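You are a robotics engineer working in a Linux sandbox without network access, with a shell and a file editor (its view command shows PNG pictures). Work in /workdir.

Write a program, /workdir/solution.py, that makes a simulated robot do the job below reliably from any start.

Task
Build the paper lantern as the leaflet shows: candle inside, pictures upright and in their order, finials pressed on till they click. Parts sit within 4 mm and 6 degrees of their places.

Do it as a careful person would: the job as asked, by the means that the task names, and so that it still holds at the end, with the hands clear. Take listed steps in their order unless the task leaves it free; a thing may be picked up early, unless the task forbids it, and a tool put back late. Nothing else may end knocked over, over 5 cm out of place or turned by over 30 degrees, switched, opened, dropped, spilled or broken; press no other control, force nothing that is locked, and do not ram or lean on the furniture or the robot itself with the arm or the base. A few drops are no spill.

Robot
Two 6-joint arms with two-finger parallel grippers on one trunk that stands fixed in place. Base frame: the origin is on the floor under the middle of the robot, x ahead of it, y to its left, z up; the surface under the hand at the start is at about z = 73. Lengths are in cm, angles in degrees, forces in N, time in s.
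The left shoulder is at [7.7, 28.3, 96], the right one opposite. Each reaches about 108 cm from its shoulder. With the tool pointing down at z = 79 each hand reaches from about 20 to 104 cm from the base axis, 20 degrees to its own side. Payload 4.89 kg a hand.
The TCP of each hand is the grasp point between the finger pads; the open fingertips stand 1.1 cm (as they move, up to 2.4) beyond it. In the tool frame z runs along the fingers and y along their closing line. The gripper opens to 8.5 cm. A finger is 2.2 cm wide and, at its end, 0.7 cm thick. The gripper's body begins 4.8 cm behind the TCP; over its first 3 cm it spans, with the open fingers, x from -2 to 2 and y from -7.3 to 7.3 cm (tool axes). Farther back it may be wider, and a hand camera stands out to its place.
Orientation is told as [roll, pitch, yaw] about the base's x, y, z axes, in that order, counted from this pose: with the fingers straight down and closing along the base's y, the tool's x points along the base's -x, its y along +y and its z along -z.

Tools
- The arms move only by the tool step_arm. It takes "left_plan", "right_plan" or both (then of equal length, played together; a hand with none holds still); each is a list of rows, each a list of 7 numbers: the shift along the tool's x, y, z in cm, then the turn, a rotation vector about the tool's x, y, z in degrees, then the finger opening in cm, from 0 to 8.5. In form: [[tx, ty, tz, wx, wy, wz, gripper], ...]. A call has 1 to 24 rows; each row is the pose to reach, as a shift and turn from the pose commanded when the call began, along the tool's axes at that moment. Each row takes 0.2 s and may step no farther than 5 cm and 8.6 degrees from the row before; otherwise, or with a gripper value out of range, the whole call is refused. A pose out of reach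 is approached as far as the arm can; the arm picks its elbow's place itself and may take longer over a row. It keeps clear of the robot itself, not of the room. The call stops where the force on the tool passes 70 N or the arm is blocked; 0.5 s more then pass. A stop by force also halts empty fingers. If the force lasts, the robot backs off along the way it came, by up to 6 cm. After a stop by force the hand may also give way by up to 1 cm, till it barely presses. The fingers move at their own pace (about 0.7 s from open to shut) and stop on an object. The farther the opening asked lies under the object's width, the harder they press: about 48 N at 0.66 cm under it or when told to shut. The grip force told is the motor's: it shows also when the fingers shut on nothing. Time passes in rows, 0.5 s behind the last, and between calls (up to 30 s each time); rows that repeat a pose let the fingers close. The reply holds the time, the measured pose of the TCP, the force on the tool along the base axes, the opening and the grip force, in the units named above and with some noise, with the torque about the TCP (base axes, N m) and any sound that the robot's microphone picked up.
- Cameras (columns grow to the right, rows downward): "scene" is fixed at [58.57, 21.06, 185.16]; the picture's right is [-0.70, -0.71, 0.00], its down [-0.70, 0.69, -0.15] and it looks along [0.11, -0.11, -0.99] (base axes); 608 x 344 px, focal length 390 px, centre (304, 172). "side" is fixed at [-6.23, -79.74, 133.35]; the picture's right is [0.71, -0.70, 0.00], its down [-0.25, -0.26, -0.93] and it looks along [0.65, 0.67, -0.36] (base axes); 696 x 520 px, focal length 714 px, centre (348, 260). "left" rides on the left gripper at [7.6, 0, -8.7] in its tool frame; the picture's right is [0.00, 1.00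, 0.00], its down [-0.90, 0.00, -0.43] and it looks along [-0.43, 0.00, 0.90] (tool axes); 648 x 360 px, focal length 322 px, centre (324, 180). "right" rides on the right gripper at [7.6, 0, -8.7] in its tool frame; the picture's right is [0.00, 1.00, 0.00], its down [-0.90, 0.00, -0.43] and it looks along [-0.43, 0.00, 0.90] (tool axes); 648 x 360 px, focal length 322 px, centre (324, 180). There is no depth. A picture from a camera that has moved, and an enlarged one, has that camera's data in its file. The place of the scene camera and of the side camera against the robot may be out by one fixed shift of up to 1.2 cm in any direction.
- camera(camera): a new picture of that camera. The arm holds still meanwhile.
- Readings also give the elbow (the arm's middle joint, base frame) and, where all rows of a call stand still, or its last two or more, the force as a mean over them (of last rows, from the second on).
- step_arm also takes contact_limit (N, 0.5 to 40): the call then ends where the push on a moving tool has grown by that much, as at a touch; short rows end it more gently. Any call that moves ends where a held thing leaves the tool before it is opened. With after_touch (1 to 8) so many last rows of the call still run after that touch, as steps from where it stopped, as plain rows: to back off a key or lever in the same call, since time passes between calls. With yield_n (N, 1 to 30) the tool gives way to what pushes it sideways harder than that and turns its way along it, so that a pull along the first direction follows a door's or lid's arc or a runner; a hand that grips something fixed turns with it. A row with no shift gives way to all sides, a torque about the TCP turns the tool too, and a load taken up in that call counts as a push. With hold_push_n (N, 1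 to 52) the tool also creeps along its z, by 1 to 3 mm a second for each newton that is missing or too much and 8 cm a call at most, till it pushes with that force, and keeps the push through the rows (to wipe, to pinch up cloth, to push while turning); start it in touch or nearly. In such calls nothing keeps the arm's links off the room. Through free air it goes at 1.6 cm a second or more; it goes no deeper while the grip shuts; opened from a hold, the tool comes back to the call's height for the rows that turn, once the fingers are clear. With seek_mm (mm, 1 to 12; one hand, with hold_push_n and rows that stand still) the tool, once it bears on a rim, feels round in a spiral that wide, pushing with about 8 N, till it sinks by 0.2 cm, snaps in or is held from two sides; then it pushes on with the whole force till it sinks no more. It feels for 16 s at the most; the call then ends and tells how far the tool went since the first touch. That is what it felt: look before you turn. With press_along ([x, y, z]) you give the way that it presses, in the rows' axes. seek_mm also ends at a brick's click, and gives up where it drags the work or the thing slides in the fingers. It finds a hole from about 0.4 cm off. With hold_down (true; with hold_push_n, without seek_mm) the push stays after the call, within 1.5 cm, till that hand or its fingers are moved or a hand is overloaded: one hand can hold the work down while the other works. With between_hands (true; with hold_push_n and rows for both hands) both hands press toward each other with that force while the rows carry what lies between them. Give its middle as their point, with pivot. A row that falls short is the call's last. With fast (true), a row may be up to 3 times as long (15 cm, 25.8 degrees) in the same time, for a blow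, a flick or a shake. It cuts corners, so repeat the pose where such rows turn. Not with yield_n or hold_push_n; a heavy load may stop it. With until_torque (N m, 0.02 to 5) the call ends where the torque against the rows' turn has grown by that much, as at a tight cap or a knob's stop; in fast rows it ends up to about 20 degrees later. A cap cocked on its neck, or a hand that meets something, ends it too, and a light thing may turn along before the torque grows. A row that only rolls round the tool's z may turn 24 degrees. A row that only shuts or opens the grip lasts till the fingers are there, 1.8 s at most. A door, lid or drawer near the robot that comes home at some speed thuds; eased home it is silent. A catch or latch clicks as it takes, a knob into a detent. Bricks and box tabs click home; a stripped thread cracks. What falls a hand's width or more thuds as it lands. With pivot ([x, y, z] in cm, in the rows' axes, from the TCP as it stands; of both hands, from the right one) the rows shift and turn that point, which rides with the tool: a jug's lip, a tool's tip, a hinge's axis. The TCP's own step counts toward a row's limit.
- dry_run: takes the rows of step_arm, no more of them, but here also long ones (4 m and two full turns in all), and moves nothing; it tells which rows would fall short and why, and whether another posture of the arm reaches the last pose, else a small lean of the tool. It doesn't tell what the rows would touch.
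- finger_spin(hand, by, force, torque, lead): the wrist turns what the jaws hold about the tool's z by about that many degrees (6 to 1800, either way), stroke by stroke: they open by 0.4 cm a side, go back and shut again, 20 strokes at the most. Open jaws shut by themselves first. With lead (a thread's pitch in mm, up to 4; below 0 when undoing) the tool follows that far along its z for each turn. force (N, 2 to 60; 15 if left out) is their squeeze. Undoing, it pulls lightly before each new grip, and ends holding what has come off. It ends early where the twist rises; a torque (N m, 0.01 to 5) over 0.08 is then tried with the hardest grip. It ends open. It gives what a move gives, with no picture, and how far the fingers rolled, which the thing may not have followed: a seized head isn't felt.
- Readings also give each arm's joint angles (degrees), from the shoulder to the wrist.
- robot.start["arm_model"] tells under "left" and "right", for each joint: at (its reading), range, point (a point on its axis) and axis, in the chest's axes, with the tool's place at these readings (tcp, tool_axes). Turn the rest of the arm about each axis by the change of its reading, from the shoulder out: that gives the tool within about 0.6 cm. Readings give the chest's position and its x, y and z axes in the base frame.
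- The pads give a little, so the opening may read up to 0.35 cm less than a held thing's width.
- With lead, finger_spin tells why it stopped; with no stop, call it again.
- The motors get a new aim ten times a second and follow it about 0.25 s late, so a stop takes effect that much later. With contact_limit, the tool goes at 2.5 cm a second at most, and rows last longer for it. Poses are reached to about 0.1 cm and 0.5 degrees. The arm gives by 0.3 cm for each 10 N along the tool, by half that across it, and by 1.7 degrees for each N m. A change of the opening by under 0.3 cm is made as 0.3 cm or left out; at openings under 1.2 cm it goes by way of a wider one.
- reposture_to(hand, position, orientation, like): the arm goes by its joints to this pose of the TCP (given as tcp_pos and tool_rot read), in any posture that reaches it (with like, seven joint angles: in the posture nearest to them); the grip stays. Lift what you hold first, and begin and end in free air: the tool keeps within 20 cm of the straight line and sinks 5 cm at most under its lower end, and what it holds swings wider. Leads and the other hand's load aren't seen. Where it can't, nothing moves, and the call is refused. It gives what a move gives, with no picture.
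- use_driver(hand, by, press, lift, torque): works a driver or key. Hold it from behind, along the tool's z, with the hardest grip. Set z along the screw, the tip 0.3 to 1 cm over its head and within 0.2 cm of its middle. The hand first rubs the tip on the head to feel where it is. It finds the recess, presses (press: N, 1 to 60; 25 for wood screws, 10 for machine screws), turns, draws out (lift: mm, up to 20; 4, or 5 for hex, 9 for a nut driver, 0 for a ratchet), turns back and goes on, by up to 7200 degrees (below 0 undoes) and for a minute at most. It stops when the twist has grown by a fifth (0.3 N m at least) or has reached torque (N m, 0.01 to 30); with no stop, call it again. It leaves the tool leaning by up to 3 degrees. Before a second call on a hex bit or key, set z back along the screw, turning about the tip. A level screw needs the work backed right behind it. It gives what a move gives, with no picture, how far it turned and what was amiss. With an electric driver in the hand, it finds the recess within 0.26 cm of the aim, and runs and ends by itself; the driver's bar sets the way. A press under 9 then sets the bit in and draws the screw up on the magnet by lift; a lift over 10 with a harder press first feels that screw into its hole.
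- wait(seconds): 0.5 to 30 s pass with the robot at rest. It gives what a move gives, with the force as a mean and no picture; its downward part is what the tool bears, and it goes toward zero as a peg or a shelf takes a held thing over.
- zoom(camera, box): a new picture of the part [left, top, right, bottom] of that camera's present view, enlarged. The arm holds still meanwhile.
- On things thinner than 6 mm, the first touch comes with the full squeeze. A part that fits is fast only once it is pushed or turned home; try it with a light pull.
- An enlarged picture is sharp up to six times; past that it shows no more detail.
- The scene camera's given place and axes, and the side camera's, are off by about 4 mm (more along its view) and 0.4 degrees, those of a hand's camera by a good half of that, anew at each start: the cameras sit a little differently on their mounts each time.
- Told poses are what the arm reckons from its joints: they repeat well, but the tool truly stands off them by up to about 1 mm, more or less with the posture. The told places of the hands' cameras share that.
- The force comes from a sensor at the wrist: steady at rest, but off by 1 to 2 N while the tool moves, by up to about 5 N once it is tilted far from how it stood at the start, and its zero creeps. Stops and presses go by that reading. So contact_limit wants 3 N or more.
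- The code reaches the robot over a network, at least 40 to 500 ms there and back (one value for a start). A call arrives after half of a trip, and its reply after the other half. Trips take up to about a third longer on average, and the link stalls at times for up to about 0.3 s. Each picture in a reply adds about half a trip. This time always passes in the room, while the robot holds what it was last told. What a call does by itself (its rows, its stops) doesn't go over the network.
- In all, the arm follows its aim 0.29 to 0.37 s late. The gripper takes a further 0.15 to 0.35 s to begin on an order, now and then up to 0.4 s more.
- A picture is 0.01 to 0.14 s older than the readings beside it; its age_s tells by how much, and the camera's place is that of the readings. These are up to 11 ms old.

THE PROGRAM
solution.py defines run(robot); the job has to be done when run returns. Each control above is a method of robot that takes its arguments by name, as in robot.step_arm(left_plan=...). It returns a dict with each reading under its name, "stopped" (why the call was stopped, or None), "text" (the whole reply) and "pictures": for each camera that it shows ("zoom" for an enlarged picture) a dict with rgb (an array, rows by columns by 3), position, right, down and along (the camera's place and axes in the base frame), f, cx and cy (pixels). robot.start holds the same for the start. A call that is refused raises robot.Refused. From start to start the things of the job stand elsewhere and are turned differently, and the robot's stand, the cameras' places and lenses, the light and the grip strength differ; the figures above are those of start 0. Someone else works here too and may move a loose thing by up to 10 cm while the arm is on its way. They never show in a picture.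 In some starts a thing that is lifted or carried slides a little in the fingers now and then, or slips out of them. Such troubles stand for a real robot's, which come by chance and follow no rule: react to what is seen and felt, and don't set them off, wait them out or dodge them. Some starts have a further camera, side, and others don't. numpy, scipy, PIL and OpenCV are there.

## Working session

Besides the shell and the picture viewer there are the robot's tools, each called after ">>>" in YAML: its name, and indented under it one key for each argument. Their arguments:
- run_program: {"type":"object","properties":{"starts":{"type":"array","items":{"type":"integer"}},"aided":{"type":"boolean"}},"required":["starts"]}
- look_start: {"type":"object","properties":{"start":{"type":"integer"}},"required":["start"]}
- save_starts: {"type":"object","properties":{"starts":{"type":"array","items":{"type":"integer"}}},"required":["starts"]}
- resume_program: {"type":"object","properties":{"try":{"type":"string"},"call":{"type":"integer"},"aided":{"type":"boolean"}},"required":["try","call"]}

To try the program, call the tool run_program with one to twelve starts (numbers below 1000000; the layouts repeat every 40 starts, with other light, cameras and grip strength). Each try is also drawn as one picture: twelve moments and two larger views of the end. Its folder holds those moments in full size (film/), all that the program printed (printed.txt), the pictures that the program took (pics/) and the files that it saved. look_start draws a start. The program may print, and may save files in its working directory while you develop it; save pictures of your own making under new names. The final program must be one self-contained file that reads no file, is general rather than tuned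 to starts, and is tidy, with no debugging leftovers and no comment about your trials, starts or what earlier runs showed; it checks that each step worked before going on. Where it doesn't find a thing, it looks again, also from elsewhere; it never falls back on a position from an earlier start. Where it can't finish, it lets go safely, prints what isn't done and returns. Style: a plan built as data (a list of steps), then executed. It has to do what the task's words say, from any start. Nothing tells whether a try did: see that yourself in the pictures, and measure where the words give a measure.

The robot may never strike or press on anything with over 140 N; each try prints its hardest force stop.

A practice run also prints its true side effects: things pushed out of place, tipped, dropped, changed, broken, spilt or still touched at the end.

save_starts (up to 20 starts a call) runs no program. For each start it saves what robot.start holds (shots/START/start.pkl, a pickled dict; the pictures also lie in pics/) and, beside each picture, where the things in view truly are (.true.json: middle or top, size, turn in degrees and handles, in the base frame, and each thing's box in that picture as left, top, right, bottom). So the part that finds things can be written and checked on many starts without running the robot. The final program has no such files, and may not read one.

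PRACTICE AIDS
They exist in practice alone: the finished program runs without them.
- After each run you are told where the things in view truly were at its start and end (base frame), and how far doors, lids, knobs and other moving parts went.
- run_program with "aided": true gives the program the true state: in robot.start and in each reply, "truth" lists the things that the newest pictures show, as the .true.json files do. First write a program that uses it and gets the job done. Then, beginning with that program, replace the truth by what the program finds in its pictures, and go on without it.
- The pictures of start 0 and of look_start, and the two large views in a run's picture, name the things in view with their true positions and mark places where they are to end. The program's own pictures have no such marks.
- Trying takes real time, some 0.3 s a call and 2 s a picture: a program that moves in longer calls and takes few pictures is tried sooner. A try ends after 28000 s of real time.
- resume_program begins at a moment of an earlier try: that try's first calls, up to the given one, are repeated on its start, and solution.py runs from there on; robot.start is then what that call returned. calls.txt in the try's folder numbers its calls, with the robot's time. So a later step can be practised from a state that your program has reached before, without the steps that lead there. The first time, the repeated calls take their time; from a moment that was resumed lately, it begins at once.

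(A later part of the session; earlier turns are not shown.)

```bash
cd /workdir && cat src/c_vision.py
```

```text
# ---------------------------------------------------------------- pictures

class Picture:
    """A hand camera's picture, with the robot's own parts that stood in view as balls."""

    def __init__(self, arm, data, position, robot_balls):
        self.arm, self.balls, self.shift = arm, robot_balls, np.zeros(3)
        self.rgb = np.asarray(data["rgb"], np.float32)
        self.focal, self.centre = data["f"], np.array([data["cx"], data["cy"]])
        axes = Rotation.from_matrix(np.column_stack([data["right"], data["down"], data["along"]])).as_matrix()
        self.hand = pose(position, axes @ CAMERA[:3, :3].T)

    def camera(self):
        return pose(self.shift) @ self.hand @ CAMERA @ self.arm.mount

    def eye(self):
        return self.camera()[:3, 3]

    def pixels(self, points):
        seen = apply(inverse(self.camera()), points)
        return self.centre + self.focal * seen[..., :2] / np.maximum(seen[..., 2:], 0.01)

    def covers(self, points, border=3):
        uv = self.pixels(points)
        return np.all((uv > border) & (uv < np.array(self.rgb.shape[1::-1]) - border), axis=-1)

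    def colours(self, points):
        """The colours at a two-dimensional array of points."""
        uv = np.clip(self.pixels(points) - 0.5, -9, 9999).astype(np.float32)
        return cv2.remap(self.rgb, uv[..., 0], uv[..., 1], cv2.INTER_LINEAR, borderMode=cv2.BORDER_REPLICATE)

    def free(self, known):
        """1 at the pixels that show neither the robot nor the known things, else 0."""
        free = np.ones(self.rgb.shape[:2], np.uint8)
        for ball, seen in zip(self.balls, apply(inverse(self.camera()), self.balls[:, :3])):
            if seen[2] > ball[3] + 1:
                u, v = np.clip(self.pixels(ball[:3]), -9999, 9999)
                radius = self.focal * (ball[3] + 0.2) * np.linalg.norm(seen) / seen[2] ** 2
                cv2.circle(free, (int(u), int(v)), int(radius), 0, -1)
        for thing in known:
            for solid in thing.shape.solids:
                points = apply(thing.T, outline(solid, 0.25))
                if points[:, 2].max() > TABLE + TRAY_FLOOR + 0.3 and apply(inverse(self.camera()), points)[:, 2].min() > 1:
                    cv2.fillConvexPoly(free, cv2.convexHull(np.clip(self.pixels(points), -9999, 9999).astype(np.int32)), 0)
        return free.astype(np.float32)

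    def ridges(self, known):
        """For each pixel, the way that an edge runs there as a doubled angle, and whether it is free."""
        smooth, free = cv2.GaussianBlur(self.rgb, (0, 0), 0.8), self.free(known)
        gx, gy = (cv2.Sobel(smooth, cv2.CV_32F, *order, scale=0.125) for order in ((1, 0), (0, 1)))
        power = (gx ** 2 + gy ** 2).mean(2) + (0.045 * (smooth.mean(2) + 25)) ** 2
        field = np.dstack([(gy ** 2 - gx ** 2).mean(2) / power, -2 * (gx * gy).mean(2) / power])
        return np.dstack([cv2.GaussianBlur(field, (0, 0), 0.9) * free[..., None], free])


def facing_edges(things, eye, others=None):
    """The edges of the things that show from the eye, in the base frame."""
    rows = np.vstack([np.c_[apply(t.T, t.shape.edges[:, :3]),
                            (t.shape.edges[:, 3:12].reshape(-1, 3) @ t.T[:3, :3].T).reshape(-1, 9),
                            t.shape.edges[:, 12:]] for t in things])
    sight = unit(eye - rows[:, :3])
    first, second = (sight * rows[:, 6:9]).sum(1), (sight * rows[:, 9:12]).sum(1)
    keep = np.where(rows[:, 12] > 0, first * second < 0, np.maximum(first, second) > 0.02)
    keep &= np.abs((sight * rows[:, 3:6]).sum(1)) < 0.985
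    rows, sight = rows[keep], sight[keep]
    lifted = rows[:, :3] + 0.03 * (rows[:, 6:9] + rows[:, 9:12])
    hidden = Solids(things).hide(lifted, eye, -0.02)
    if others is not None:
        hidden |= others.hide(lifted + 0.2 * sight, eye)
    return rows[~hidden]


# ---------------------------------------------------------------- searching the table

def sweep(picture, things, known, xs, ys, yaws):
    """How well the things' edges match the picture, and how much of them shows, by yaw and place."""
    match, shown = np.zeros((2, len(yaws), len(xs), len(ys)), np.float32)
    ridges, into, tile = picture.ridges(known), inverse(picture.camera()), 40
    for i, j in itertools.product(range(0, len(xs), tile), range(0, len(ys), tile)):
        places = np.stack(np.meshgrid(xs[i:i + tile], ys[j:j + tile], [0.0], indexing="ij"), -1)[:, :, 0]
        middle = places.mean((0, 1))
        if not picture.covers(middle + things[0].middle(), -40):
            continue
        shifts = ((places - middle).reshape(-1, 3) @ into[:3, :3].T).astype(np.float32)
        for k, yaw in enumerate(yaws):
            rows = facing_edges(placed(things, upright(middle, yaw)), picture.eye())
            rows = rows[np.random.default_rng(0).permutation(len(rows))[:120]]
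            run = unit(picture.pixels(rows[:, :3] + 0.1 * rows[:, 3:6]) - picture.pixels(rows[:, :3]))
            x, y, z = shifts.T[:, :, None] + apply(into, rows[:, :3]).T[:, None].astype(np.float32)
            scale = np.float32(picture.focal) / np.maximum(z, 1)
            u, v = (w * scale + np.float32(centre - 0.5) for w, centre in zip((x, y), picture.centre))
            found = cv2.remap(ridges, u, v, cv2.INTER_NEAREST).reshape(len(shifts), -1)
            weights = np.zeros((len(rows), 3, 2), np.float32)
            weights[:, 0, 0], weights[:, 1, 0] = run[:, 0] ** 2 - run[:, 1] ** 2, 2 * run[:, 0] * run[:, 1]
            weights[:, 2, 1] = 1
            sums = (found @ weights.reshape(-1, 2) / len(rows)).T.reshape(2, *places.shape[:2])
            match[k, i:i + tile, j:j + tile], shown[k, i:i + tile, j:j + tile] = sums
    return match, shown


def likely_places(pictures, things, known, area, yaws=(0,), step=0.3, count=4):
    """The poses in the area (x, x, y, y) at which the things match best, with their merits."""
    xs, ys = np.arange(area[0], area[1], step), np.arange(area[2], area[3], step)
    match, shown = 0, 0.5
    for picture in pictures:
        one, seen = sweep(picture, things, known, xs, ys, yaws)
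        match, shown = match + (one + maximum_filter(one, (1, 3, 3))) / 2, shown + seen
    merit = match / shown
    best = merit.max(0)
    peaks = np.argwhere(best == maximum_filter(best, 1 + 2 * int(1.5 / step)))
    peaks = peaks[np.argsort(-best[tuple(peaks.T)])[:count]]
    return [(upright([xs[i], ys[j], 0], yaws[merit[:, i, j].argmax()]), float(best[i, j])) for i, j in peaks]


# ---------------------------------------------------------------- fitting shapes to pictures

class Trace:
    """The edges that one picture should show of some things, and the contrast found across them."""

    def __init__(self, picture, things, others, reach):
        self.picture, eye = picture, picture.eye()
        rows = facing_edges(things, eye, others)
        rows = rows[picture.covers(rows[:, :3])]
        rows = rows[~balls_hide(picture.balls, rows[:, :3], eye)]
        self.points, self.count, sight = rows[:, :3], len(rows), unit(eye - rows[:, :3])
        self.across = unit(np.cross(sight, rows[:, 3:6]))
        self.across *= np.where((self.across * (rows[:, 9:12] + 1e-3 * rows[:, 6:9])).sum(1) < 0, -1, 1)[:, None]
        if self.count:
            self.grain = np.median(np.linalg.norm(eye - self.points, axis=1)) / picture.focal
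            self.scan(np.cross(sight, self.across), rows[:, 13], reach)

    def scan(self, along, shade, reach):
        self.step = max(0.5 * self.grain, reach / 150)
        self.middle = math.ceil((reach + 4 * self.grain) / self.step)
        self.offsets = np.arange(-self.middle, self.middle + 1) * self.step
        line = self.points[:, None] + self.offsets[None, :, None] * self.across[:, None]
        width = max(1.5 * self.grain, 0.04)
        profile = np.mean([self.picture.colours(line + s * width * along[:, None]) for s in (-1, -0.5, 0, 0.5, 1)], 0)
        blur = max(0.9 * self.grain, 0.018) / self.step
        slope = gaussian_filter1d(profile, blur, axis=1, order=1) * blur * 2.5
        self.slope = np.where(shade[:, None] == 0, np.linalg.norm(slope, axis=2) / 1.73,
                              np.maximum(slope.mean(2) * shade[:, None], 0))
        self.slope *= self.picture.covers(line, 1)
        level = gaussian_filter1d(profile.mean(2), 2 * blur, axis=1) + 25
        self.contrast = np.tanh(self.slope / level / 0.16)

    def rates(self, frame):
        """How far each edge moves across itself for each of the six motions in this frame."""
        arm, across = (self.points - frame[:3, 3]) @ frame[:3, :3], self.across @ frame[:3, :3]
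        return np.c_[across, np.radians(np.cross(arm, across))]

    def peaks(self, window):
        """For each edge, the offset of the clearest contrast near it, and how clear that is."""
        window = max(window, 1.2 * self.grain)
        slope = self.slope
        crest = np.zeros(slope.shape, bool)
        crest[:, 1:-1] = (slope[:, 1:-1] > slope[:, :-2]) & (slope[:, 1:-1] >= slope[:, 2:])
        merit = crest * self.contrast * np.exp(-0.5 * (self.offsets / window) ** 2)
        i, k = np.arange(self.count), np.clip(merit.argmax(1), 1, slope.shape[1] - 2)
        before, at, after = slope[i, k - 1], slope[i, k], slope[i, k + 1]
        fine = 0.5 * (before - after) / np.minimum(before - 2 * at + after, -1e-6)
        return self.offsets[k] + self.step * np.clip(fine, -1, 1), self.contrast[i, k] * crest[i, k]

    def weighed_peaks(self, window):
        offsets, clear = self.peaks(window)
        weights = clear ** 2 / (1 + (offsets / max(window, self.grain)) ** 2) ** 2
        return offsets, weights * min(1.0, 40 / self.count) / (0.04 ** 2 + self.grain ** 2)

    def agreement(self):
        offsets, clear = self.peaks(0.05)
        return float(np.mean(np.minimum(clear / 0.5, 1) * (np.abs(offsets) < max(0.06, 0.9 * self.grain))))


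class Body:
    """Things that a fit moves as one.

    spread holds the likely size of the six motions in the frame, and search the range that is
    tried first.  After the fit, agreement is the share of the edges that the pictures confirm.
    """

    def __init__(self, things, frame, spread, search):
        self.things, self.origin, self.spread, self.search = things, frame, np.array(spread, float), search
        self.six, self.agreement = np.zeros(6), 0.0

    def frame(self):
        return pose(self.origin[:3, :3] @ self.six[:3]) @ self.origin

    def motion(self):
        return self.origin @ nudge(self.six) @ inverse(self.origin)

    def placed(self):
        return placed(self.things, self.motion())

    def accept(self, riders=()):
        """Moves the things, and those that ride on them, to where the fit has found them."""
        for thing in {*self.things, *riders}:
            thing.T = rigid(self.motion() @ thing.T)
        self.origin, self.six = self.frame(), np.zeros(6)

    def traces(self, pictures, others, reach):
        things = self.placed()
        found = [Trace(picture, things, others, reach) for picture in pictures]
        return [trace for trace in found if trace.count >= 6]

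    def seek(self, pictures, others):
        size = max(np.linalg.norm(t.corners() - self.origin[:3, 3], axis=1).max() for t in self.things)
        for span in np.outer((1, 0.25), self.search):
            reach = np.linalg.norm(span[:3]) + 0.6 * size * math.radians(np.linalg.norm(span[3:]))
            found = self.traces(pictures, others, reach)
            if found:
                self.six += best_guess(found, self.frame(), span)


def best_guess(found, frame, spread):
    """The motion within the spread that lays the most edges on contrast."""
    rates = [trace.rates(frame) for trace in found]
    random = np.random.default_rng(0)
    scale = np.sqrt(np.mean(np.vstack(rates) ** 2, axis=0))
    guesses, span = np.zeros((1, 6)), spread.copy()
    for children, keep in ((4000, 24), (160, 12), (160, 6), (160, 1)):
        offspring = guesses[:, None] + span * random.uniform(-1, 1, (len(guesses), children, 6))
        guesses = np.clip(np.vstack([guesses, offspring.reshape(-1, 6)]), -spread, spread)
        slack = 0.09 * np.linalg.norm(span * scale)
        merit = -0.03 * ((guesses / np.maximum(spread, 1e-6)) ** 2).sum(1)
        for trace, rate in zip(found, rates):
            contrast = gaussian_filter1d(maximum_filter(trace.contrast, (1, 1 + 2 * int(slack / trace.step))),
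                                         max(0.5, slack / trace.step), axis=1)
            contrast -= contrast.mean(1, keepdims=True)
            contrast[:, [0, -1]] = 0
            k = np.clip(np.rint(guesses @ rate.T / trace.step) + trace.middle, 0, 2 * trace.middle).astype(int)
            merit += contrast[np.arange(trace.count), k].sum(1) / sum(t.count for t in found)
        guesses, span = guesses[np.argsort(-merit)[:keep]], span / 2.5
    return guesses[0]


def solve(equations, spread, so_far):
    """The step of the unknowns that best meets (rates, offsets, weights), given their likely size."""
    rate, offset, weight = (np.concatenate(column) for column in zip(*equations))
    rate = rate * spread
    normal = rate.T @ (rate * weight[:, None]) + np.eye(len(spread))
    return spread * np.linalg.solve(normal, rate.T @ (weight * offset) - so_far / np.maximum(spread, 1e-6))


ARM_DOUBT = 0.06


def fit(pictures, bodies, others):
    """Moves the bodies till their edges lie on those in the pictures.

    The first picture's arm sets the scale of places; the other arm may stand a little off it.
    """
    own = [picture for picture in pictures if picture.arm is pictures[0].arm]
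    foreign = [picture for picture in pictures if picture not in own]
    spread, shift = np.concatenate([body.spread for body in bodies] + [[2 * ARM_DOUBT] * 3]), np.zeros(3)

    def blockers(body):
        return others + [thing for rest in bodies if rest is not body for thing in rest.placed()]

    def equation(k, trace, window, moved):
        rate = np.zeros((trace.count, len(spread)))
        rate[:, 6 * k:6 * k + 6] = trace.rates(bodies[k].frame())
        rate[:, -3:] = -trace.across * (trace.picture in foreign)
        offset, weight = trace.weighed_peaks(window)
        return rate, offset + rate[:, 6 * k:6 * k + 6] @ moved, weight

    def advance(equations):
        if equations:
            step = solve(equations, spread, np.concatenate([body.six for body in bodies] + [shift]))
            for k, body in enumerate(bodies):
                body.six += step[6 * k:6 * k + 6]
            shift[:] += step[-3:]
            for picture in foreign:
                picture.shift = shift

    for body in bodies:
        body.seek(pictures, Solids(blockers(body)))
    equations = []
    for (k, body), group in itertools.product(enumerate(bodies), (own, foreign) if foreign else ()):
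        alone = Body(body.placed(), body.frame(), body.spread + (0.1, 0.1, 0.1, 0, 0, 0), (0.25, 0.25, 0.2, 0, 0, 0))
        fit(group, [alone], blockers(body))
        if alone.agreement > 0.5:
            equations += [equation(k, trace, 0.04, alone.six) for trace in alone.traces(group, Solids(blockers(body)), 0.12)]
    advance(equations)
    for window in (0.12, 0.08, 0.05, 0.035, 0.035)[bool(equations):]:
        equations = []
        for k, body in enumerate(bodies):
            found = body.traces(pictures, Solids(blockers(body)), 3 * window)
            counts = [min(trace.count, 60) for trace in found]
            body.agreement = sum(n * trace.agreement() for n, trace in zip(counts, found)) / max(sum(counts), 1)
            equations += [equation(k, trace, window, np.zeros(6)) for trace in found]
        advance(equations)
    for picture in foreign:
        picture.shift = np.zeros(3)


def calibrate(pictures, plinth, others):
    """Finds how each camera sits on its mount from many views of the plinth; gives each view's miss."""
    arms = list({picture.arm: 0 for picture in pictures})
    spread = np.r_[[5, 5, 0.05, 0, 0, 10], np.tile([0.3] * 6 + [ARM_DOUBT] * 3, len(arms))]
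    total, misses = np.zeros(len(spread)), []
    for _ in range(4):
        equations, misses = [], []
        for picture in pictures:
            body = Body([plinth], plinth.T, [1, 1, 1, 0.5, 0.5, 2], [1, 1, 0.5, 0, 0, 2])
            fit([picture], [body], others)
            back, column = plinth.T @ inverse(body.placed()[0].T), 6 + 9 * arms.index(picture.arm)
            for trace in body.traces([picture], Solids(others), 0.2) if body.agreement > 0.5 else []:
                offset, weight = trace.weighed_peaks(0.05)
                offset += ((trace.points - apply(back, trace.points)) * trace.across).sum(1)
                offset += trace.across @ total[column + 6:column + 9]
                rate = np.zeros((trace.count, len(spread)))
                rate[:, :6] = trace.rates(plinth.T)
                rate[:, column:column + 9] = np.c_[-trace.rates(picture.camera()), -trace.across]
                equations.append((rate, offset, weight))
                misses.append(math.sqrt(np.average(offset ** 2, weights=weight + 1e-9)))
        if not equations:
            break
        step = solve(equations, spread, total)
        total += step
        plinth.T = plinth.T @ nudge(step[:6])
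        for k, arm in enumerate(arms):
            arm.mount = arm.mount @ nudge(step[6 + 9 * k:12 + 9 * k])
    return misses
```

```bash
cd /workdir && cat src/d_arms.py
```

```text
# ---------------------------------------------------------------- moving an arm

class Trouble(Exception):
    """Something has not worked."""


class Lost(Trouble):
    """A part is not where it should be: it has been moved, or has left the fingers."""


WIDE_OPEN, ROW_SHIFT, ROW_TURN, CALL_ROWS = 8.5, 4.5, 8.0, 21


class Arm:
    """One arm: what it last told, the pose it was last sent to, what it holds, and its simple moves."""

    def __init__(self, robot, side):
        self.robot, self.side, self.mount, self.jaws = robot, side, np.eye(4), WIDE_OPEN
        self.held = self.grip = self.source = None
        self.width, self.snapped = 0.0, False
        self.read(robot.start)
        self.aim = self.T

    def read(self, reply):
        axes = Rotation.from_euler("xyz", reply[self.side + "_tool_rot"], degrees=True).as_matrix()
        self.T = pose(reply[self.side + "_tcp_pos"], axes) @ FINGERS_DOWN
        self.joints = np.delete(reply[self.side + "_joint angles"], 2)
        self.opening = float(np.clip(reply[self.side + "_opening"], 0, WIDE_OPEN))
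        self.snapped |= bool(re.search(r"heard:.*(snap|click)", reply.get("text", "")))

    def take(self, part):
        self.held, self.grip, self.width = part, inverse(self.T) @ part.T, self.opening
        self.source, self.snapped = part.T, False

    def carry_along(self):
        if self.held:
            self.held.T = self.T @ self.grip
            if self.opening < 0.5 * self.width:
                part, self.held = self.held, None
                raise Lost(f"the {part.name} has left the fingers")

    def balls(self, T=None):
        """The arm and its hand as balls, as they stand or with the tool at T."""
        joints = self.joints if T is None else joints_for(self.side, T)
        hand = moved_balls(self.T if T is None else T, hand_balls(round(self.opening, 1)))
        return hand if joints is None else np.vstack([hand, forward(self.side, joints)[1]])

    def play(self, poses, jaws=None, **options):
        """Goes through the poses; gives why the arm stopped before the last of them, or None."""
        self.jaws = self.jaws if jaws is None else jaws
        for k in range(0, len(poses), CALL_ROWS):
            path = [self.aim] + poses[k:k + CALL_ROWS]
            rows = [[*map(float, difference(self.aim, T)), float(self.jaws)] for T in path[1:]]
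            reply = self.robot.step_arm(**{self.side + "_plan": rows}, **options)
            self.read(reply)
            if reply["stopped"]:
                path = sorted((T for A, B in zip(path, path[1:]) for T in between(A, B, 0.04)),
                              key=lambda T: -np.linalg.norm(T[:3, 3] - self.T[:3, 3]))
            shift, angle = apart(path[-1], self.T)
            pushed = "hold_push_n" in options
            self.aim = self.T if pushed or shift > 0.5 or angle > 2 else rigid(path[-1])
            self.carry_along()
            if reply["stopped"] or (shift > 1.5 and not pushed):
                return reply["stopped"] or "fell short"
        return None

    def line(self, T, jaws=None, step=ROW_SHIFT, settle=1, **options):
        return self.play(between(self.aim, T, step) + [T] * settle, jaws, **options)

    def rise(self, height, **options):
        return self.line(raised(self.aim, height), **options)

    def set_jaws(self, jaws):
        self.play([self.aim] * 2, jaws)

    def follow(self, route, jaws=None):
        """Moves by straight lines in the joints through each posture of the route."""
        poses = [self.aim]
        for a, b in zip(route, route[1:]):
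            fine = [forward(self.side, q)[0] for q in np.linspace(a, b, 2 + int(2 * np.abs(b - a).max()))]
            for before, T in zip(fine, fine[1:]):
                shift, angle = apart(poses[-1], T)
                if shift > ROW_SHIFT or angle > ROW_TURN:
                    poses.append(before)
            poses.append(fine[-1])
        stopped = self.play(poses[1:] + poses[-1:], jaws)
        self.aim = self.aim @ nudge(0.2 * difference(self.aim, self.T))
        return stopped


def between(A, B, step=ROW_SHIFT):
    """Poses on the straight way from A to B, without A."""
    six = difference(A, B)
    count = max(1, math.ceil(max(np.linalg.norm(six[:3]) / step, np.linalg.norm(six[3:]) / min(ROW_TURN, 6 * step))))
    return [A @ nudge(six * k / count) for k in range(1, count + 1)]


# ---------------------------------------------------------------- the room to move in

TRAVEL_MARGIN, ARM_MARGIN = 1.6, 3.5
JOINT_LEVERS = np.array([1.6, 1.6, 1.2, 0.8, 0.7, 0.3])
SAG = {POST: 3.5}
PARKED = {"left": hand_pose((50, 48, 113), 0), "right": hand_pose((50, -48, 113), 0)}


@functools.lru_cache(64)
def padded_hand(opening):
    """The hand's balls, grown by the room that each needs: least at the fingertips."""
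    balls = hand_balls(opening).copy()
    balls[:, 3] += np.clip(0.06 * (fingertip(opening) - balls[:, 2]), 0.03, 0.7)
    return balls


class Room:
    """Tells how much room an arm has among some things, and beside the other arm."""

    def __init__(self, side, things, other_arm, load=None):
        self.side, self.solids, self.other_arm, self.load = side, Solids(things), other_arm, load

    def around(self, joints, opening):
        T, links = forward(self.side, joints)
        balls = [moved_balls(T, padded_hand(round(opening, 1))), links + [0, 0, 0, 1.5]]
        balls = np.vstack(balls if self.load is None else balls + [moved_balls(T, self.load)])
        return min(self.solids.gap(balls), ball_gap(balls, self.other_arm) - ARM_MARGIN + TRAVEL_MARGIN)

    def at(self, T, opening):
        joints = joints_for(self.side, T)
        return -9.0 if joints is None else self.around(joints, opening)

    def passable(self, a, b, opening):
        """Whether the straight way in the joints keeps its margin, or as much of it as its ends have."""
        length = np.abs(b - a) @ JOINT_LEVERS
        first, last = (self.around(q, opening) - 0.15 for q in (a, b))
        done = 0.5
        while done < length:
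            gap = self.around(a + (b - a) * done / length, opening)
            if gap < min(TRAVEL_MARGIN, first + 0.1 * done, last + 0.1 * (length - done)):
                return False
            done += max(1.0, gap)
        return True

    def stopovers(self, joints, opening):
        """The posture itself, and clear ones above, behind and beside it."""
        T = forward(self.side, joints)[0]
        back = unit((apply(MIRROR[self.side], SHOULDER) - T[:3, 3]) * (X + Y))
        shifts = [up * Z + flat for up in (5, 10, 16, 24, 0)
                  for flat in (0 * back, 10 * back, 24 * back, 14 * cross(Z, back), -14 * cross(Z, back))]
        found = [joints_for(self.side, pose(shift) @ T) for shift in shifts if shift.any()]
        return [joints] + [q for q in found if q is not None and self.around(q, opening) > TRAVEL_MARGIN]

    def route(self, start, goal, opening):
        """The shortest clear way by up to two stopovers, as a list of postures, or None."""
        if self.passable(start, goal, opening):
            return [start, goal]
        firsts = [q for q in self.stopovers(start, opening) if self.passable(start, q, opening)]
        lasts = [q for q in self.stopovers(goal, opening) if self.passable(q, goal, opening)]
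        routes = [[start, a, b, goal] for a in firsts for b in lasts]
        routes.sort(key=lambda route: np.linalg.norm(np.diff(route, axis=0) * [3, 3, 2, 1, 1, 0.5], axis=1).sum())
        for route in routes[:200]:
            if self.passable(route[1], route[2], opening):
                return [q for k, q in enumerate(route) if k == 0 or q is not route[k - 1]]
        return None

    def detour(self, start, goal, opening):
        """A clear way found by growing ways from both ends at random till they meet, or None."""
        random, trees = np.random.default_rng(0), ([[start]], [[goal]])
        for k in range(1500):
            mine, theirs = trees[k % 2], trees[1 - k % 2]
            way = mine[random.integers(len(mine))]
            q = way[-1] + random.uniform() * (random.normal(size=6) * [9, 12, 16, 20, 14, 25] + 0.3 * (theirs[0][0] - way[-1]))
            q = np.clip(q, JOINT_RANGE[:, 0] + 3, JOINT_RANGE[:, 1] - 3)
            if self.around(q, opening) > 0.6 * TRAVEL_MARGIN and self.passable(way[-1], q, opening):
                mine.append(way + [q])
                other = min(theirs, key=lambda other: np.abs(other[-1] - q) @ JOINT_LEVERS)
                if self.passable(q, other[-1], opening):
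                    return self.shortened((mine[-1] + other[::-1])[::-1 if k % 2 else 1], opening)
        return None

    def shortened(self, route, opening):
        for k in range(len(route) - 1, 1, -1):
            if self.passable(route[0], route[k], opening):
                return route[:1] + self.shortened(route[k:], opening)
        return route[:1] + self.shortened(route[1:], opening) if len(route) > 2 else route


def fixed(name, *solids):
    return Thing(name, Shape(solids), np.eye(4))


class Bench:
    """Both arms and all that is known to stand on the table."""

    def __init__(self, robot):
        self.robot = robot
        self.left, self.right = self.arms = Arm(robot, "left"), Arm(robot, "right")
        self.bounds = [fixed("unseen things", block((56, 200), (-150, 150), (0, 96)), block((95, 200), (-150, 150), (0, 101)))]
        self.things, self.built = [], []
        self.front = self.back = None

    def named(self, name):
        return [thing for thing in self.things if thing.name == name]

    def besides(self, things):
        return [thing for thing in self.things if thing not in things]

    def other(self, arm):
        return self.right if arm is self.left else self.left

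    def loose(self, name):
        return [thing for thing in self.named(name) if thing not in self.built]

    def room(self, arm, without=(), alone=False):
        """The room for this arm with its load; when alone, without it and with the other arm parked."""
        other, load = self.other(arm), None
        if arm.held and not alone:
            balls = arm.held.shape.balls
            load = moved_balls(arm.grip, np.vstack([balls, balls - [0, 0, SAG.get(arm.held.shape, 0), 0]]))
        return Room(arm.side, self.bounds + self.besides([arm.held, *without]),
                    other.balls(PARKED[other.side] if alone else None), load)

    def travel(self, arm, T, jaws=None):
        """Takes the hand to T by a clear way."""
        goal, other = joints_for(arm.side, T), self.other(arm)
        if goal is None:
            raise Trouble(f"the {arm.side} hand does not reach its goal")
        for _ in range(3):
            if apart(arm.T, T)[0] < 0.4 and apart(arm.T, T)[1] < 1.5:
                return
            room, opening = self.room(arm), max(arm.opening, jaws or 0)
            in_the_way = ball_gap(arm.balls(T), other.balls()) < ARM_MARGIN
            route = None if in_the_way else room.route(arm.joints, goal, opening)
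            if route is None and not other.held and T is not PARKED[arm.side] and apart(other.T, PARKED[other.side])[0] > 2:
                self.park(other)
                continue
            route = route or room.detour(arm.joints, goal, opening)
            if route is None:
                break
            arm.follow(route, jaws)
        if apart(arm.T, T)[0] > 1.0:
            raise Trouble(f"the {arm.side} hand has no clear way")

    def park(self, arm):
        self.travel(arm, PARKED[arm.side])

    def picture(self, arm, points=None, margin=0.0):
        """A picture from this hand; given points, enlarged to them and a margin around them."""
        balls = np.vstack([each.balls() for each in self.arms])
        if points is None:
            return Picture(arm, self.robot.camera(camera=arm.side)["pictures"][arm.side], arm.T[:3, 3], balls)
        seen = apply(inverse(arm.T @ CAMERA @ arm.mount), np.reshape(points, (-1, 3)))
        depth = np.maximum(seen[:, 2:], 2.0)
        uv, pad = VIEW_SIZE / 2 + VIEW_FOCAL * seen[:, :2] / depth, VIEW_FOCAL * margin / depth
        low, high = np.clip((uv - pad).min(0), 0, VIEW_SIZE), np.clip((uv + pad).max(0), 0, VIEW_SIZE)
        half = VIEW_SIZE / 2 * np.clip(((high - low) / VIEW_SIZE).max(), 1 / 6, 1)
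        middle = np.clip((low + high) / 2, half, VIEW_SIZE - half)
        reply = self.robot.zoom(camera=arm.side, box=[*map(float, middle - half), *map(float, middle + half)])
        return Picture(arm, reply["pictures"]["zoom"], arm.T[:3, 3], balls)

    def viewpoints(self, arm, points, elevations, distances, merit, keep_off=None):
        """Clear poses of the hand from which its camera sees the points, the best by merit(sight) first."""
        points = np.reshape(points, (-1, 3))
        middle, room, solids, found = points.mean(0), self.room(arm), Solids(self.things), []
        other_arm = self.other(arm).balls()
        if keep_off is not None:
            room.other_arm = np.vstack([room.other_arm, keep_off])
        for heading, elevation, distance, camera_up in itertools.product(range(0, 360, 15), elevations, distances, (0, 1)):
            T = view_pose(middle, heading, elevation, distance, camera_up)
            joints = joints_for(arm.side, T)
            if joints is not None and room.around(joints, WIDE_OPEN) > TRAVEL_MARGIN + 1:
                eye = (T @ CAMERA)[:3, 3]
                fronts = points + 1.5 * unit(eye - points)
                hidden = np.mean(solids.hide(fronts, eye) | balls_hide(other_arm, fronts, eye))
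                effort = np.abs(joints - arm.joints).sum() / 1500 + distance / 100 + strain(joints) / 5
                found.append((merit(unit(middle - eye)) - 2 * hidden - effort, T))
        return [T for _, T in sorted(found, key=lambda pair: -pair[0])]

    def look_at(self, arm, points, elevations=(50, 65, 80), distances=(28, 36, 46), merit=lambda sight: 0, keep_off=None):
        """Takes the hand to where its camera sees the points well; tells whether it got there."""
        for T in self.viewpoints(arm, points, elevations, distances, merit, keep_off)[:6]:
            route = self.room(arm).route(arm.joints, joints_for(arm.side, T), WIDE_OPEN)
            if route is not None and arm.follow(route, WIDE_OPEN) is None:
                return True
        return False


def view_pose(point, heading, elevation, distance, camera_up):
    """The hand's pose that shows the point a little above the middle of the picture, clear of the fingers."""
    aim = math.degrees(math.asin(CAMERA_SINE)) - 10
    H = hand_pose((0, 0, 0), heading + 180, elevation - 90 - aim) if camera_up else \
        hand_pose((0, 0, 0), heading, 90 - elevation - aim)
    sight = direction(heading) * math.cos(math.radians(elevation)) - Z * math.sin(math.radians(elevation))
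    return pose(point - distance * sight - (H @ CAMERA)[:3, 3]) @ H


def strain(joints):
    """Zero for an easy posture; it grows towards one as a joint comes near its end."""
    spare = np.minimum(joints - JOINT_RANGE[:, 0], JOINT_RANGE[:, 1] - joints)
    return float(np.sum(np.maximum(1 - spare / 18, 0) ** 2))
```

```bash
cd /workdir && cat src/e_survey.py src/f_holds.py
```

```text
# ---------------------------------------------------------------- finding the parts

WORK_AREA = (56, 110, -62, 85)
PICTURES = {"plum": (0.7, -0.5, -0.1), "orchid": (-0.6, 0.6, 0.0), "chrysanthemum": (0.5, 0.4, -0.9),
            "bamboo": (-0.5, -0.1, 0.8)}
FLAT_SPREAD, FLAT_SEARCH = (1, 1, 0.2, 0, 0, 3), (0.7, 0.7, 0, 0, 0, 3)


def on_table(x=0.0, y=0.0, height=0.0, yaw=0.0):
    return upright((x, y, TABLE + height), yaw)


def resting(shape, tipped):
    """The pose in which the shape rests with its middle over the origin, after it is tipped so."""
    T = pose(-apply(tipped, shape.middle) * (X + Y)) @ tipped
    return raised(T, -min(apply(T, outline(solid))[:, 2].min() for solid in shape.solids))


UPRIGHT, ON_ITS_SIDE = np.eye(4), turn(Y, 90)
RESTS = {shape: [resting(shape, tipped) for tipped in ways] for shape, ways in (
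    (HOLDER, [UPRIGHT]), (CANDLE, [UPRIGHT, ON_ITS_SIDE]), (LID, [UPRIGHT]), (FINIAL, [ON_ITS_SIDE, UPRIGHT]),
    (POST, [ON_ITS_SIDE]), (FRAME, [UPRIGHT]), (PANEL, [turn(X, 90)]), (STRIP, [turn(X, 90)]))}
LARGE = {
    "plinth": ([Thing("plinth", PLINTH, on_table())], np.arange(-45, 45, 3)),
    "stand": ([Thing("stand", STAND, on_table())] + [Thing("post", POST, on_table(0, y, 0.5)) for y in (-9, -3, 3, 9)],
              np.arange(-16, 17, 2)),
    "rack": ([Thing("rack", RACK, on_table())]
             + [Thing(name, shape, on_table(x, y, TRAY_FLOOR, 90)) for x in (0, 4, 8, 12)
                for name, shape, y in (("panel", PANEL, 0), ("strip", STRIP, -12.8))], np.arange(-24, 25, 2)),
    "frame": ([Thing("frame", FRAME, on_table(height=1.4))], np.arange(-45, 45, 3)),
}


def overview(bench, round_number):
    """Pictures of the whole table; each round takes them from other places."""
    x, sideways, height, lean = ((60, 0, 115, 12), (66, 10, 118, 0), (56, -9, 112, 20))[round_number]
    pictures = []
    for arm, places in ((bench.right, (-6, -30)), (bench.left, (16, 38, 60))):
        bench.park(bench.other(arm))
        for y in places:
            bench.travel(arm, hand_pose((x, y + sideways, height), 0, lean), WIDE_OPEN)
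            pictures.append(bench.picture(arm))
    return pictures


def find_large(bench, pictures, name, area):
    """Finds a large thing, with what stands in it, in the overview; takes more pictures if need be."""
    things, yaws = LARGE[name]
    for round_number in range(3):
        if len(pictures) <= 5 * round_number:
            pictures += overview(bench, round_number)
        bodies = [(merit, Body(placed(things, place), place @ on_table(), FLAT_SPREAD, FLAT_SEARCH))
                  for place, merit in likely_places(pictures, things, bench.things, area, yaws, 0.35, 2) if merit > 0.12]
        for _, body in bodies:
            fit(pictures, [body], bench.things)
        for _, body in sorted(bodies, key=lambda pair: -pair[0] - pair[1].agreement):
            if body.agreement > 0.4:
                body.accept()
                bench.things += body.things
                return body.things[0]
    raise Trouble(f"the {name} was not found")


def tune_cameras(bench, plinth):
    """Looks at the plinth from all round with each hand, to learn how the cameras sit."""
    for _ in range(2):
        pictures = []
        for arm in (bench.left, bench.right):
            bench.park(bench.other(arm))
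            out = unit((plinth.middle() - apply(MIRROR[arm.side], SHOULDER)) * (X + Y))
            for angle, elevation in ((0, 50), (75, 80), (150, 80), (-75, 80), (-40, 55)):
                sight = apply(turn(Z, angle), out)
                heading = math.degrees(math.atan2(sight[1], sight[0]))
                poses = [view_pose(plinth.middle(), heading, elevation + tip, distance, 0)
                         for tip in (0, 15, 30) for distance in (42, 48)]
                clear = [T for T in poses if bench.room(arm).at(T, WIDE_OPEN) > TRAVEL_MARGIN]
                if clear:
                    bench.travel(arm, clear[0])
                    pictures.append(bench.picture(arm, plinth.corners(), 1.0))
        settle_on(pictures[-2:], bench, plinth)
        misses = calibrate(pictures, plinth, bench.besides([plinth]))
        if len(misses) >= 6 and max(misses) < 0.1:
            return
    raise Trouble("the views of the plinth do not agree")


def settle_on(pictures, bench, thing, reach=1.2):
    """Corrects the place of a thing that stands flat; tells whether the pictures show it there."""
    body = Body([thing], pose(thing.middle()), FLAT_SPREAD, (reach, reach, 0, 0, 0, 4))
    fit(pictures, [body], bench.besides([thing]))
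    if body.agreement > 0.5:
        body.accept()
    return body.agreement > 0.5


def find_bin(bench, pictures):
    """Marks the largest pink thing, a bin with its contents, as something to keep clear of."""
    xs, ys = np.arange(50, 115, 0.5), np.arange(-70, 110, 0.5)
    grid = np.stack(np.meshgrid(xs, ys, [TABLE + 1], indexing="ij"), -1)[:, :, 0]
    votes = np.zeros((2, len(xs), len(ys)))
    for picture in pictures:
        uv = np.clip(picture.pixels(grid), -9, 9999).astype(np.float32)
        free = cv2.remap(picture.free(bench.things), uv[..., 0], uv[..., 1], cv2.INTER_NEAREST) > 0
        red, green, blue = np.moveaxis(cv2.GaussianBlur(picture.colours(grid), (0, 0), 1) + 4, -1, 0)
        tint = red * blue / green ** 2
        pink = tint > 1.35 * np.median(tint[free & (grid[..., 0] > 72) & (grid[..., 0] < 92)])
        votes += [free & pink, free]
    pink = cv2.morphologyEx((votes[0] > 0.6 * votes[1]).astype(np.uint8), cv2.MORPH_OPEN, np.ones((3, 3)))
    count, labels, stats, _ = cv2.connectedComponentsWithStats(pink)
    if count > 1 and stats[1:, cv2.CC_STAT_AREA].max() > 400:
        points = grid[labels == 1 + stats[1:, cv2.CC_STAT_AREA].argmax()]
        (x, y), (far_x, far_y) = points[:, :2].min(0) - 0.5, points[:, :2].max(0) + 0.5
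        bench.things.append(fixed("bin", block((x, far_x), (y, far_y + 10), (TABLE, TABLE + 7.5)),
                                  block((x + 3, far_x - 3), (y + 2, far_y + 10), (TABLE, TABLE + 12))))


def name_panels(bench):
    """Tells the four pictures apart by the colour of their paper."""
    panels, colours = bench.named("panel"), []
    tops = np.array([apply(panel.T, (x, 0, PANEL_HEIGHT - 1.5)) for panel in panels for x in (-4, 4)])
    bench.park(bench.left)
    bench.look_at(bench.right, tops, (50, 58), merit=lambda sight: 2 * abs(sight @ panels[0].T[:3, 1]))
    picture = bench.picture(bench.right, tops, 4.0)
    for panel in panels:
        face = 0.3 * np.sign((picture.eye() - panel.middle()) @ panel.T[:3, 1])
        points = apply(panel.T, list(itertools.product(np.linspace(-3.6, 3.6, 12), [face], np.linspace(6, 12.2, 14))))
        points = points[picture.covers(points) & ~Solids(bench.besides([panel])).hide(points, picture.eye(), 0.25)]
        if len(points) < 10:
            raise Trouble("a panel's picture is hidden")
        colours.append(np.log(np.median(picture.colours(points[None])[0], axis=0) + 4))
    tints = np.array(colours) - np.mean(colours, axis=0)
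    tints = unit(tints - tints.mean(1, keepdims=True))
    names = max(itertools.permutations(PICTURES), key=lambda names: np.sum(tints * [PICTURES[name] for name in names]))
    for panel, name in zip(panels, names):
        panel.name = name + " panel"


def floor_under(bench, point):
    """The height of the table or tray under the point."""
    trays = Solids(bench.named("stand") + bench.named("rack"))
    return TABLE + TRAY_FLOOR * (trays.gap(np.array([[point[0], point[1], TABLE + 0.1, 0]])) < 0)


def set_down(bench, thing):
    """Puts the thing at the height at which it rests on the table or tray."""
    lowest = min(apply(thing.T, outline(solid))[:, 2].min() for solid in thing.shape.solids)
    thing.T = raised(thing.T, floor_under(bench, thing.middle()) - lowest)


def headings(shape, rest):
    """The turns about the vertical that make a difference to the look of a resting part."""
    if tilt_of(rest) > 10 and tilt_of(rest) < 170:
        return np.arange(0, 360, 30 if shape is FINIAL else 12 if shape in (CANDLE, HOLDER, LID) else 4)
    return np.arange(-45, 45, 3) if shape is FRAME else np.zeros(1)


def confirm(bench, arm, guess, yaws):
    """Checks a guess of a loose part on an enlarged picture; gives the pose found and its agreement."""
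    set_down(bench, guess)
    close, frame, bodies = bench.picture(arm, guess.corners(), 2.0), pose(guess.middle()), []
    twist = 0 if len(yaws) == 1 else yaws[1] - yaws[0]
    for angle in range(0, 360, 60 if guess.shape is FINIAL else 180) if twist else (0,):
        turned = placed([guess], frame @ turn(Z, angle) @ inverse(frame))
        bodies.append(Body(turned, frame, (1, 1, 0.1, 0, 0, twist), (0.7, 0.7, 0, 0, 0, twist)))
        fit([close], bodies[-1:], bench.things)
    best = max(bodies, key=lambda body: body.agreement)
    return rigid(best.placed()[0].T), best.agreement


def pick_out(bench, arm, pictures, wanted, area, rest_count):
    """Books those of the wanted parts that the newest pictures show in the area, and strikes them off."""
    for shape in dict.fromkeys(part.shape for part in wanted):
        for rest in RESTS[shape][:rest_count]:
            alike, yaws = [part for part in wanted if part.shape is shape], headings(shape, rest)
            model = [Thing("sought", shape, on_table(height=TRAY_FLOOR / 2) @ rest)]
            for place, merit in likely_places(pictures[-2:], model, bench.things, area, yaws, 0.2, len(alike) + 1) if alike else ():
                guess = placed(model, place)[0]
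                if alike and merit > 0.12 and pictures[-1].covers(guess.corners()).all():
                    T, agreement = confirm(bench, arm, guess, yaws)
                    if agreement > 0.68:
                        alike[-1].T = T
                        bench.things.append(alike[-1])
                        wanted.remove(alike.pop())


SEARCH_VIEWS = ((0, 0, 75, 44), (12, -30, 70, 40), (-14, 30, 70, 40), (0, 0, 52, 40), (-32, 0, 70, 46), (30, 0, 70, 46))


def find_loose(bench, wanted, centre, reach):
    """Finds loose parts within reach (along x and y) of the centre, looking from other places while some are missing."""
    wanted, pictures = list(wanted), []
    for count, (shift, heading, elevation, distance) in enumerate(SEARCH_VIEWS):
        middle = np.array([centre[0], centre[1] + shift, TABLE])
        for arm in sorted(bench.arms, key=lambda arm: -MIRROR[arm.side][1, 1] * middle[1]):
            poses = [view_pose(middle, heading, elevation - tip, distance + more, 0) for tip in (0, 12) for more in (0, 8)]
            poses = [T for T in poses if bench.room(arm, alone=True).at(T, WIDE_OPEN) > TRAVEL_MARGIN]
            if poses:
                bench.park(bench.other(arm))
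                bench.travel(arm, poses[0], WIDE_OPEN)
                pictures.append(bench.picture(arm))
                more = 4 * count
                area = (max(centre[0] - reach[0] - more, bench.front - 6), min(centre[0] + reach[0] + more, bench.back + 4),
                        centre[1] - reach[1] - 2 * more, centre[1] + reach[1] + 2 * more)
                pick_out(bench, arm, pictures, wanted, area, 9 if count or len(wanted) == 1 else 1)
                break
        if not wanted:
            return
    raise Trouble("not found: " + ", ".join(part.name for part in wanted))


def find_again(bench, part):
    """Finds a part that has been moved or dropped; till then the hands keep above where it may be."""
    x, y, _ = part.middle()
    tall = min(part.shape.corners[:, 2].max(), 9)
    bench.things.remove(part)
    bench.bounds.append(fixed("unknown place", block((x - 14, x + 14), (y - 14, y + 14), (0, TABLE + tall))))
    try:
        find_loose(bench, [part], (x, y), (13, 13))
    finally:
        bench.bounds.pop()


def find_lantern(bench, arm):
    """Finds what is built so far after it has been moved."""
    plinth, pictures = bench.built[0], []
    x, y, _ = plinth.T[:3, 3]
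    for elevations in ((55, 65), (40, 48), (72, 80)):
        if bench.look_at(arm, plinth.corners(), elevations, (46, 54)):
            pictures.append(bench.picture(arm))
            around = bench.besides(bench.built)
            model = placed(lantern_body(bench, 0).things, pose((-x, -y, 0)))
            for place, _ in likely_places(pictures, model, around, (x - 12, x + 12, y - 12, y + 12), np.arange(-45, 45, 3), 0.3, 2):
                motion = place @ pose((-x, -y, 0))
                body = Body(placed(model, place), motion @ plinth.T, FLAT_SPREAD, FLAT_SEARCH)
                fit([bench.picture(arm, np.vstack([thing.corners() for thing in body.things]), 1.5)], [body], around)
                if body.agreement > 0.6:
                    for thing in bench.built:
                        thing.T = rigid(body.motion() @ motion @ thing.T)
                    return
    raise Trouble("the plinth was not found")


def survey(bench):
    """Finds all parts and what stands round them."""
    pictures = []
    plinth = find_large(bench, pictures, "plinth", (60, 105, -35, 45))
    tune_cameras(bench, plinth)
    y = plinth.T[1, 3]
    stand = find_large(bench, pictures, "stand", (75, 112, y + 10, y + 60))
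    rack = find_large(bench, pictures, "rack", (56, 90, y - 55, y - 8))
    x, y, _ = rack.middle()
    find_large(bench, pictures, "frame", (x - 12, x + 24, y - 22, y + 16))
    find_bin(bench, pictures)
    bench.front, bench.back = min(stand.corners()[:, 0].min(), rack.corners()[:, 0].min()), stand.T[0, 3] + 5
    leaflet = block((bench.back + 1, 200), (-150, 150), (0, 101))
    bench.bounds = [fixed("table", block((bench.front - 5, 200), (-150, 150), (0, TABLE + 9)), leaflet)]
    small = [("lid", LID), ("holder", HOLDER), ("candle", CANDLE)] + 4 * [("finial", FINIAL)]
    find_loose(bench, [Thing(name, shape, None) for name, shape in small],
               ((bench.front + bench.back) / 2 - 2.5, stand.T[1, 3] - 4), ((bench.back - bench.front) / 2 + 0.5, 28))
    bench.bounds = [fixed("table", block((bench.front - 5, 200), (-150, 150), (0, TABLE)), leaflet)]
    name_panels(bench)


# ---------------------------------------------------------------- choosing a grip

PAD_HALF, STAND_OFF = 1.1, 6.5


class Hold:
    """A way to grip a part: the tool's pose in the part's frame, set by where the fingertips end."""

    def __init__(self, tips, width, opening, cost=0.0):
        self.T, self.width, self.opening, self.cost = tips @ pose(-fingertip(width) * Z), width, opening, cost

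    def backed_off(self, T, distance=STAND_OFF):
        """Where the open hand stands before it takes this hold at T, or after it lets go."""
        upward = abs(T[2, 2]) > 0.8 and self.width < 1
        return raised(T, distance) if upward else T @ pose(-distance * Z)


def tips_at(point, yaw, lean, beyond):
    return hand_pose(point, yaw, lean) @ pose(beyond * Z)


def sine(degrees):
    return abs(math.sin(math.radians(degrees)))


def round_holds(height, lowest, width, opening, leans):
    """Holds from all round at this height, with the fingers no lower than lowest."""
    return [Hold(tips_at(height * Z, yaw, lean, (height - lowest - PAD_HALF * sine(lean)) / sine(90 - lean)),
                 width, opening, abs(lean - 12) / 60) for yaw in range(0, 360, 20) for lean in leans]


def pane_holds(height, depths):
    return [Hold(tips_at((x, 0, height - 0.3), yaw, lean, depth), 0.5, 2.2, abs(lean) / 50 + abs(x) / 6 + (depths[0] - depth) / 2)
            for x in (0, -1.2, 1.2, -2.4, 2.4) for yaw in (0, 180) for lean in (0, -12, 12, -24, 24, -34, 34) for depth in depths]


def finial_holds():
    """Slanting holds that stay clear of the table under a lying finial, and of the frame under a standing one."""
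    return [Hold(hand_pose(direction(yaw) * np.sign(lean) * (FINIAL_RADIUS - 0.15 - PAD_HALF * sine(90 - lean))
                           + (0.3 + PAD_HALF * sine(lean)) * Z, yaw, lean), 1.8, opening, cost + (4 - opening) / 2)
            for yaw in (0, 180) for opening in (4.0, 2.9)
            for lean, cost in ((-72, 0), (-60, 0.1), (-48, 0.6), (72, 0.4), (60, 0.4), (48, 0.8))]


HOLDS = {
    HOLDER: round_holds(1.7, 0.95, 5.0, 7.0, (0, 12, 24)),
    CANDLE: round_holds(4.8, 3.0, 3.8, 6.0, (0, 15, 30, 42, 55)),
    LID: round_holds(2.7, 1.4, 1.8, 4.0, (0, 15, 30)),
    POST: [Hold(tips_at(height * Z, yaw, lean, 1.7), 1.8, 3.6, abs(height - 11.5) / 8 + abs(lean - 45) / 60)
           for yaw in (0, 90, 180, 270) for height in (11.5, 14, 16.5) for lean in (45, 55, 68)]
    + [Hold(tips_at(height * Z, yaw, lean, (0.75 - PAD_HALF * sine(90 - lean)) / sine(lean)), 1.8, 4.2, 3 + abs(height - 11) / 4)
       for yaw in (0, 90, 180, 270) for height in (11, 14) for lean in (55, 70, -55, -70)],
    PANEL: pane_holds(PANEL_HEIGHT, (2.5, 1.5)),
    STRIP: pane_holds(STRIP_HEIGHT, (1.25, 0.9)),
    FRAME: [Hold(turn(Z, side) @ tips_at((0, 5.42, 0.5), yaw, lean, (0.42 - PAD_HALF * sine(lean)) / sine(90 - lean)),
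                 4.15, 6.0, abs(lean) / 20) for side in (0, 90, 180, 270) for yaw in (0, 180) for lean in (0, -12, 12)],
    FINIAL: finial_holds(),
}
LAYING_HOLDS = {
    FINIAL: [Hold(turn(Z, spin) @ pose((0, 0, 0.95)) @ turn(Y, 90) @ tips_at((0, 0, 0), yaw, 0, depth), 1.8, opening,
                  abs(spin % 180) / 200 + (4 - opening) / 2 + 0.75 - depth)
             for spin in (0, 20, -20, 180, 200, 160) for yaw in (0, 180) for opening in (4.0, 2.9) for depth in (0.7, 0.3)]
    + [Hold(turn(Z, spin) @ pose((0, 0, 1.2)) @ turn(Y, 90) @ tips_at((0, 0, 0), yaw, 0, depth), FINIAL_LENGTH, 3.8, 2 - depth)
       for spin in (0, 180) for yaw in (90, 270) for depth in (0.7, 0.3)],
}


def lift_for(bench, part, *without):
    """How far the part has to rise till it is free of what it stands in."""
    solids = Solids(bench.besides([part, *without]))
    balls = moved_balls(part.T, part.shape.balls)
    return SAG.get(part.shape, 0) + next((height for height in range(4, 24) if solids.gap(balls + [0, 0, height, 0]) > 1), 4)


def visit_cost(room, hold, T, lift):
    """What it costs to stand at T with this hold, rise by lift and come or go open; None if there is no room."""
    joints = joints_for(room.side, T)
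    if joints is None or room.around(joints, hold.opening) < 0 or room.around(joints, hold.width) < 0:
        return None
    way = [(hold.backed_off(T, distance), hold.opening) for distance in (STAND_OFF, 4, 2, 1)]
    way += [(raised(T, height), hold.width) for height in np.linspace(lift, 1, math.ceil(lift / 2.5))]
    gaps = []
    for at, opening in way:
        gaps.append(room.at(at, opening))
        if gaps[-1] < 0:
            return None
    return (1.5 * max(1 - min(gaps), 0) + strain(joints) + strain(joints_for(room.side, raised(T, lift)))
            + abs(joints[5]) / 400)


Move = collections.namedtuple("Move", "cost arm hold turn")


def choose_move(bench, part, homes, rise, holds, arms):
    """The best arm, hold and one of the homes (poses by their turn) for bringing the part there, or None."""
    picks, moves, lift = [], [], lift_for(bench, part)
    for arm in arms:
        room = bench.room(arm, [part], alone=True)
        for hold in holds:
            cost = visit_cost(room, hold, part.T @ hold.T, lift)
            if cost is not None:
                picks.append((cost + hold.cost + 0.8 * (arm is not arms[0]), arm, hold, room))
    for cost, arm, hold, room in sorted(picks, key=lambda pick: pick[0]):
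        if moves and cost > min(move.cost for move in moves) - 0.3:
            break
        start = joints_for(arm.side, part.T @ hold.T)
        for key, home in homes.items():
            more = visit_cost(room, hold, home @ hold.T, rise)
            if more is not None:
                effort = np.abs(joints_for(arm.side, home @ hold.T) - start).sum() / 600
                moves.append(Move(cost + more + effort, arm, hold, key))
    return min(moves, key=lambda move: move.cost, default=None)
```

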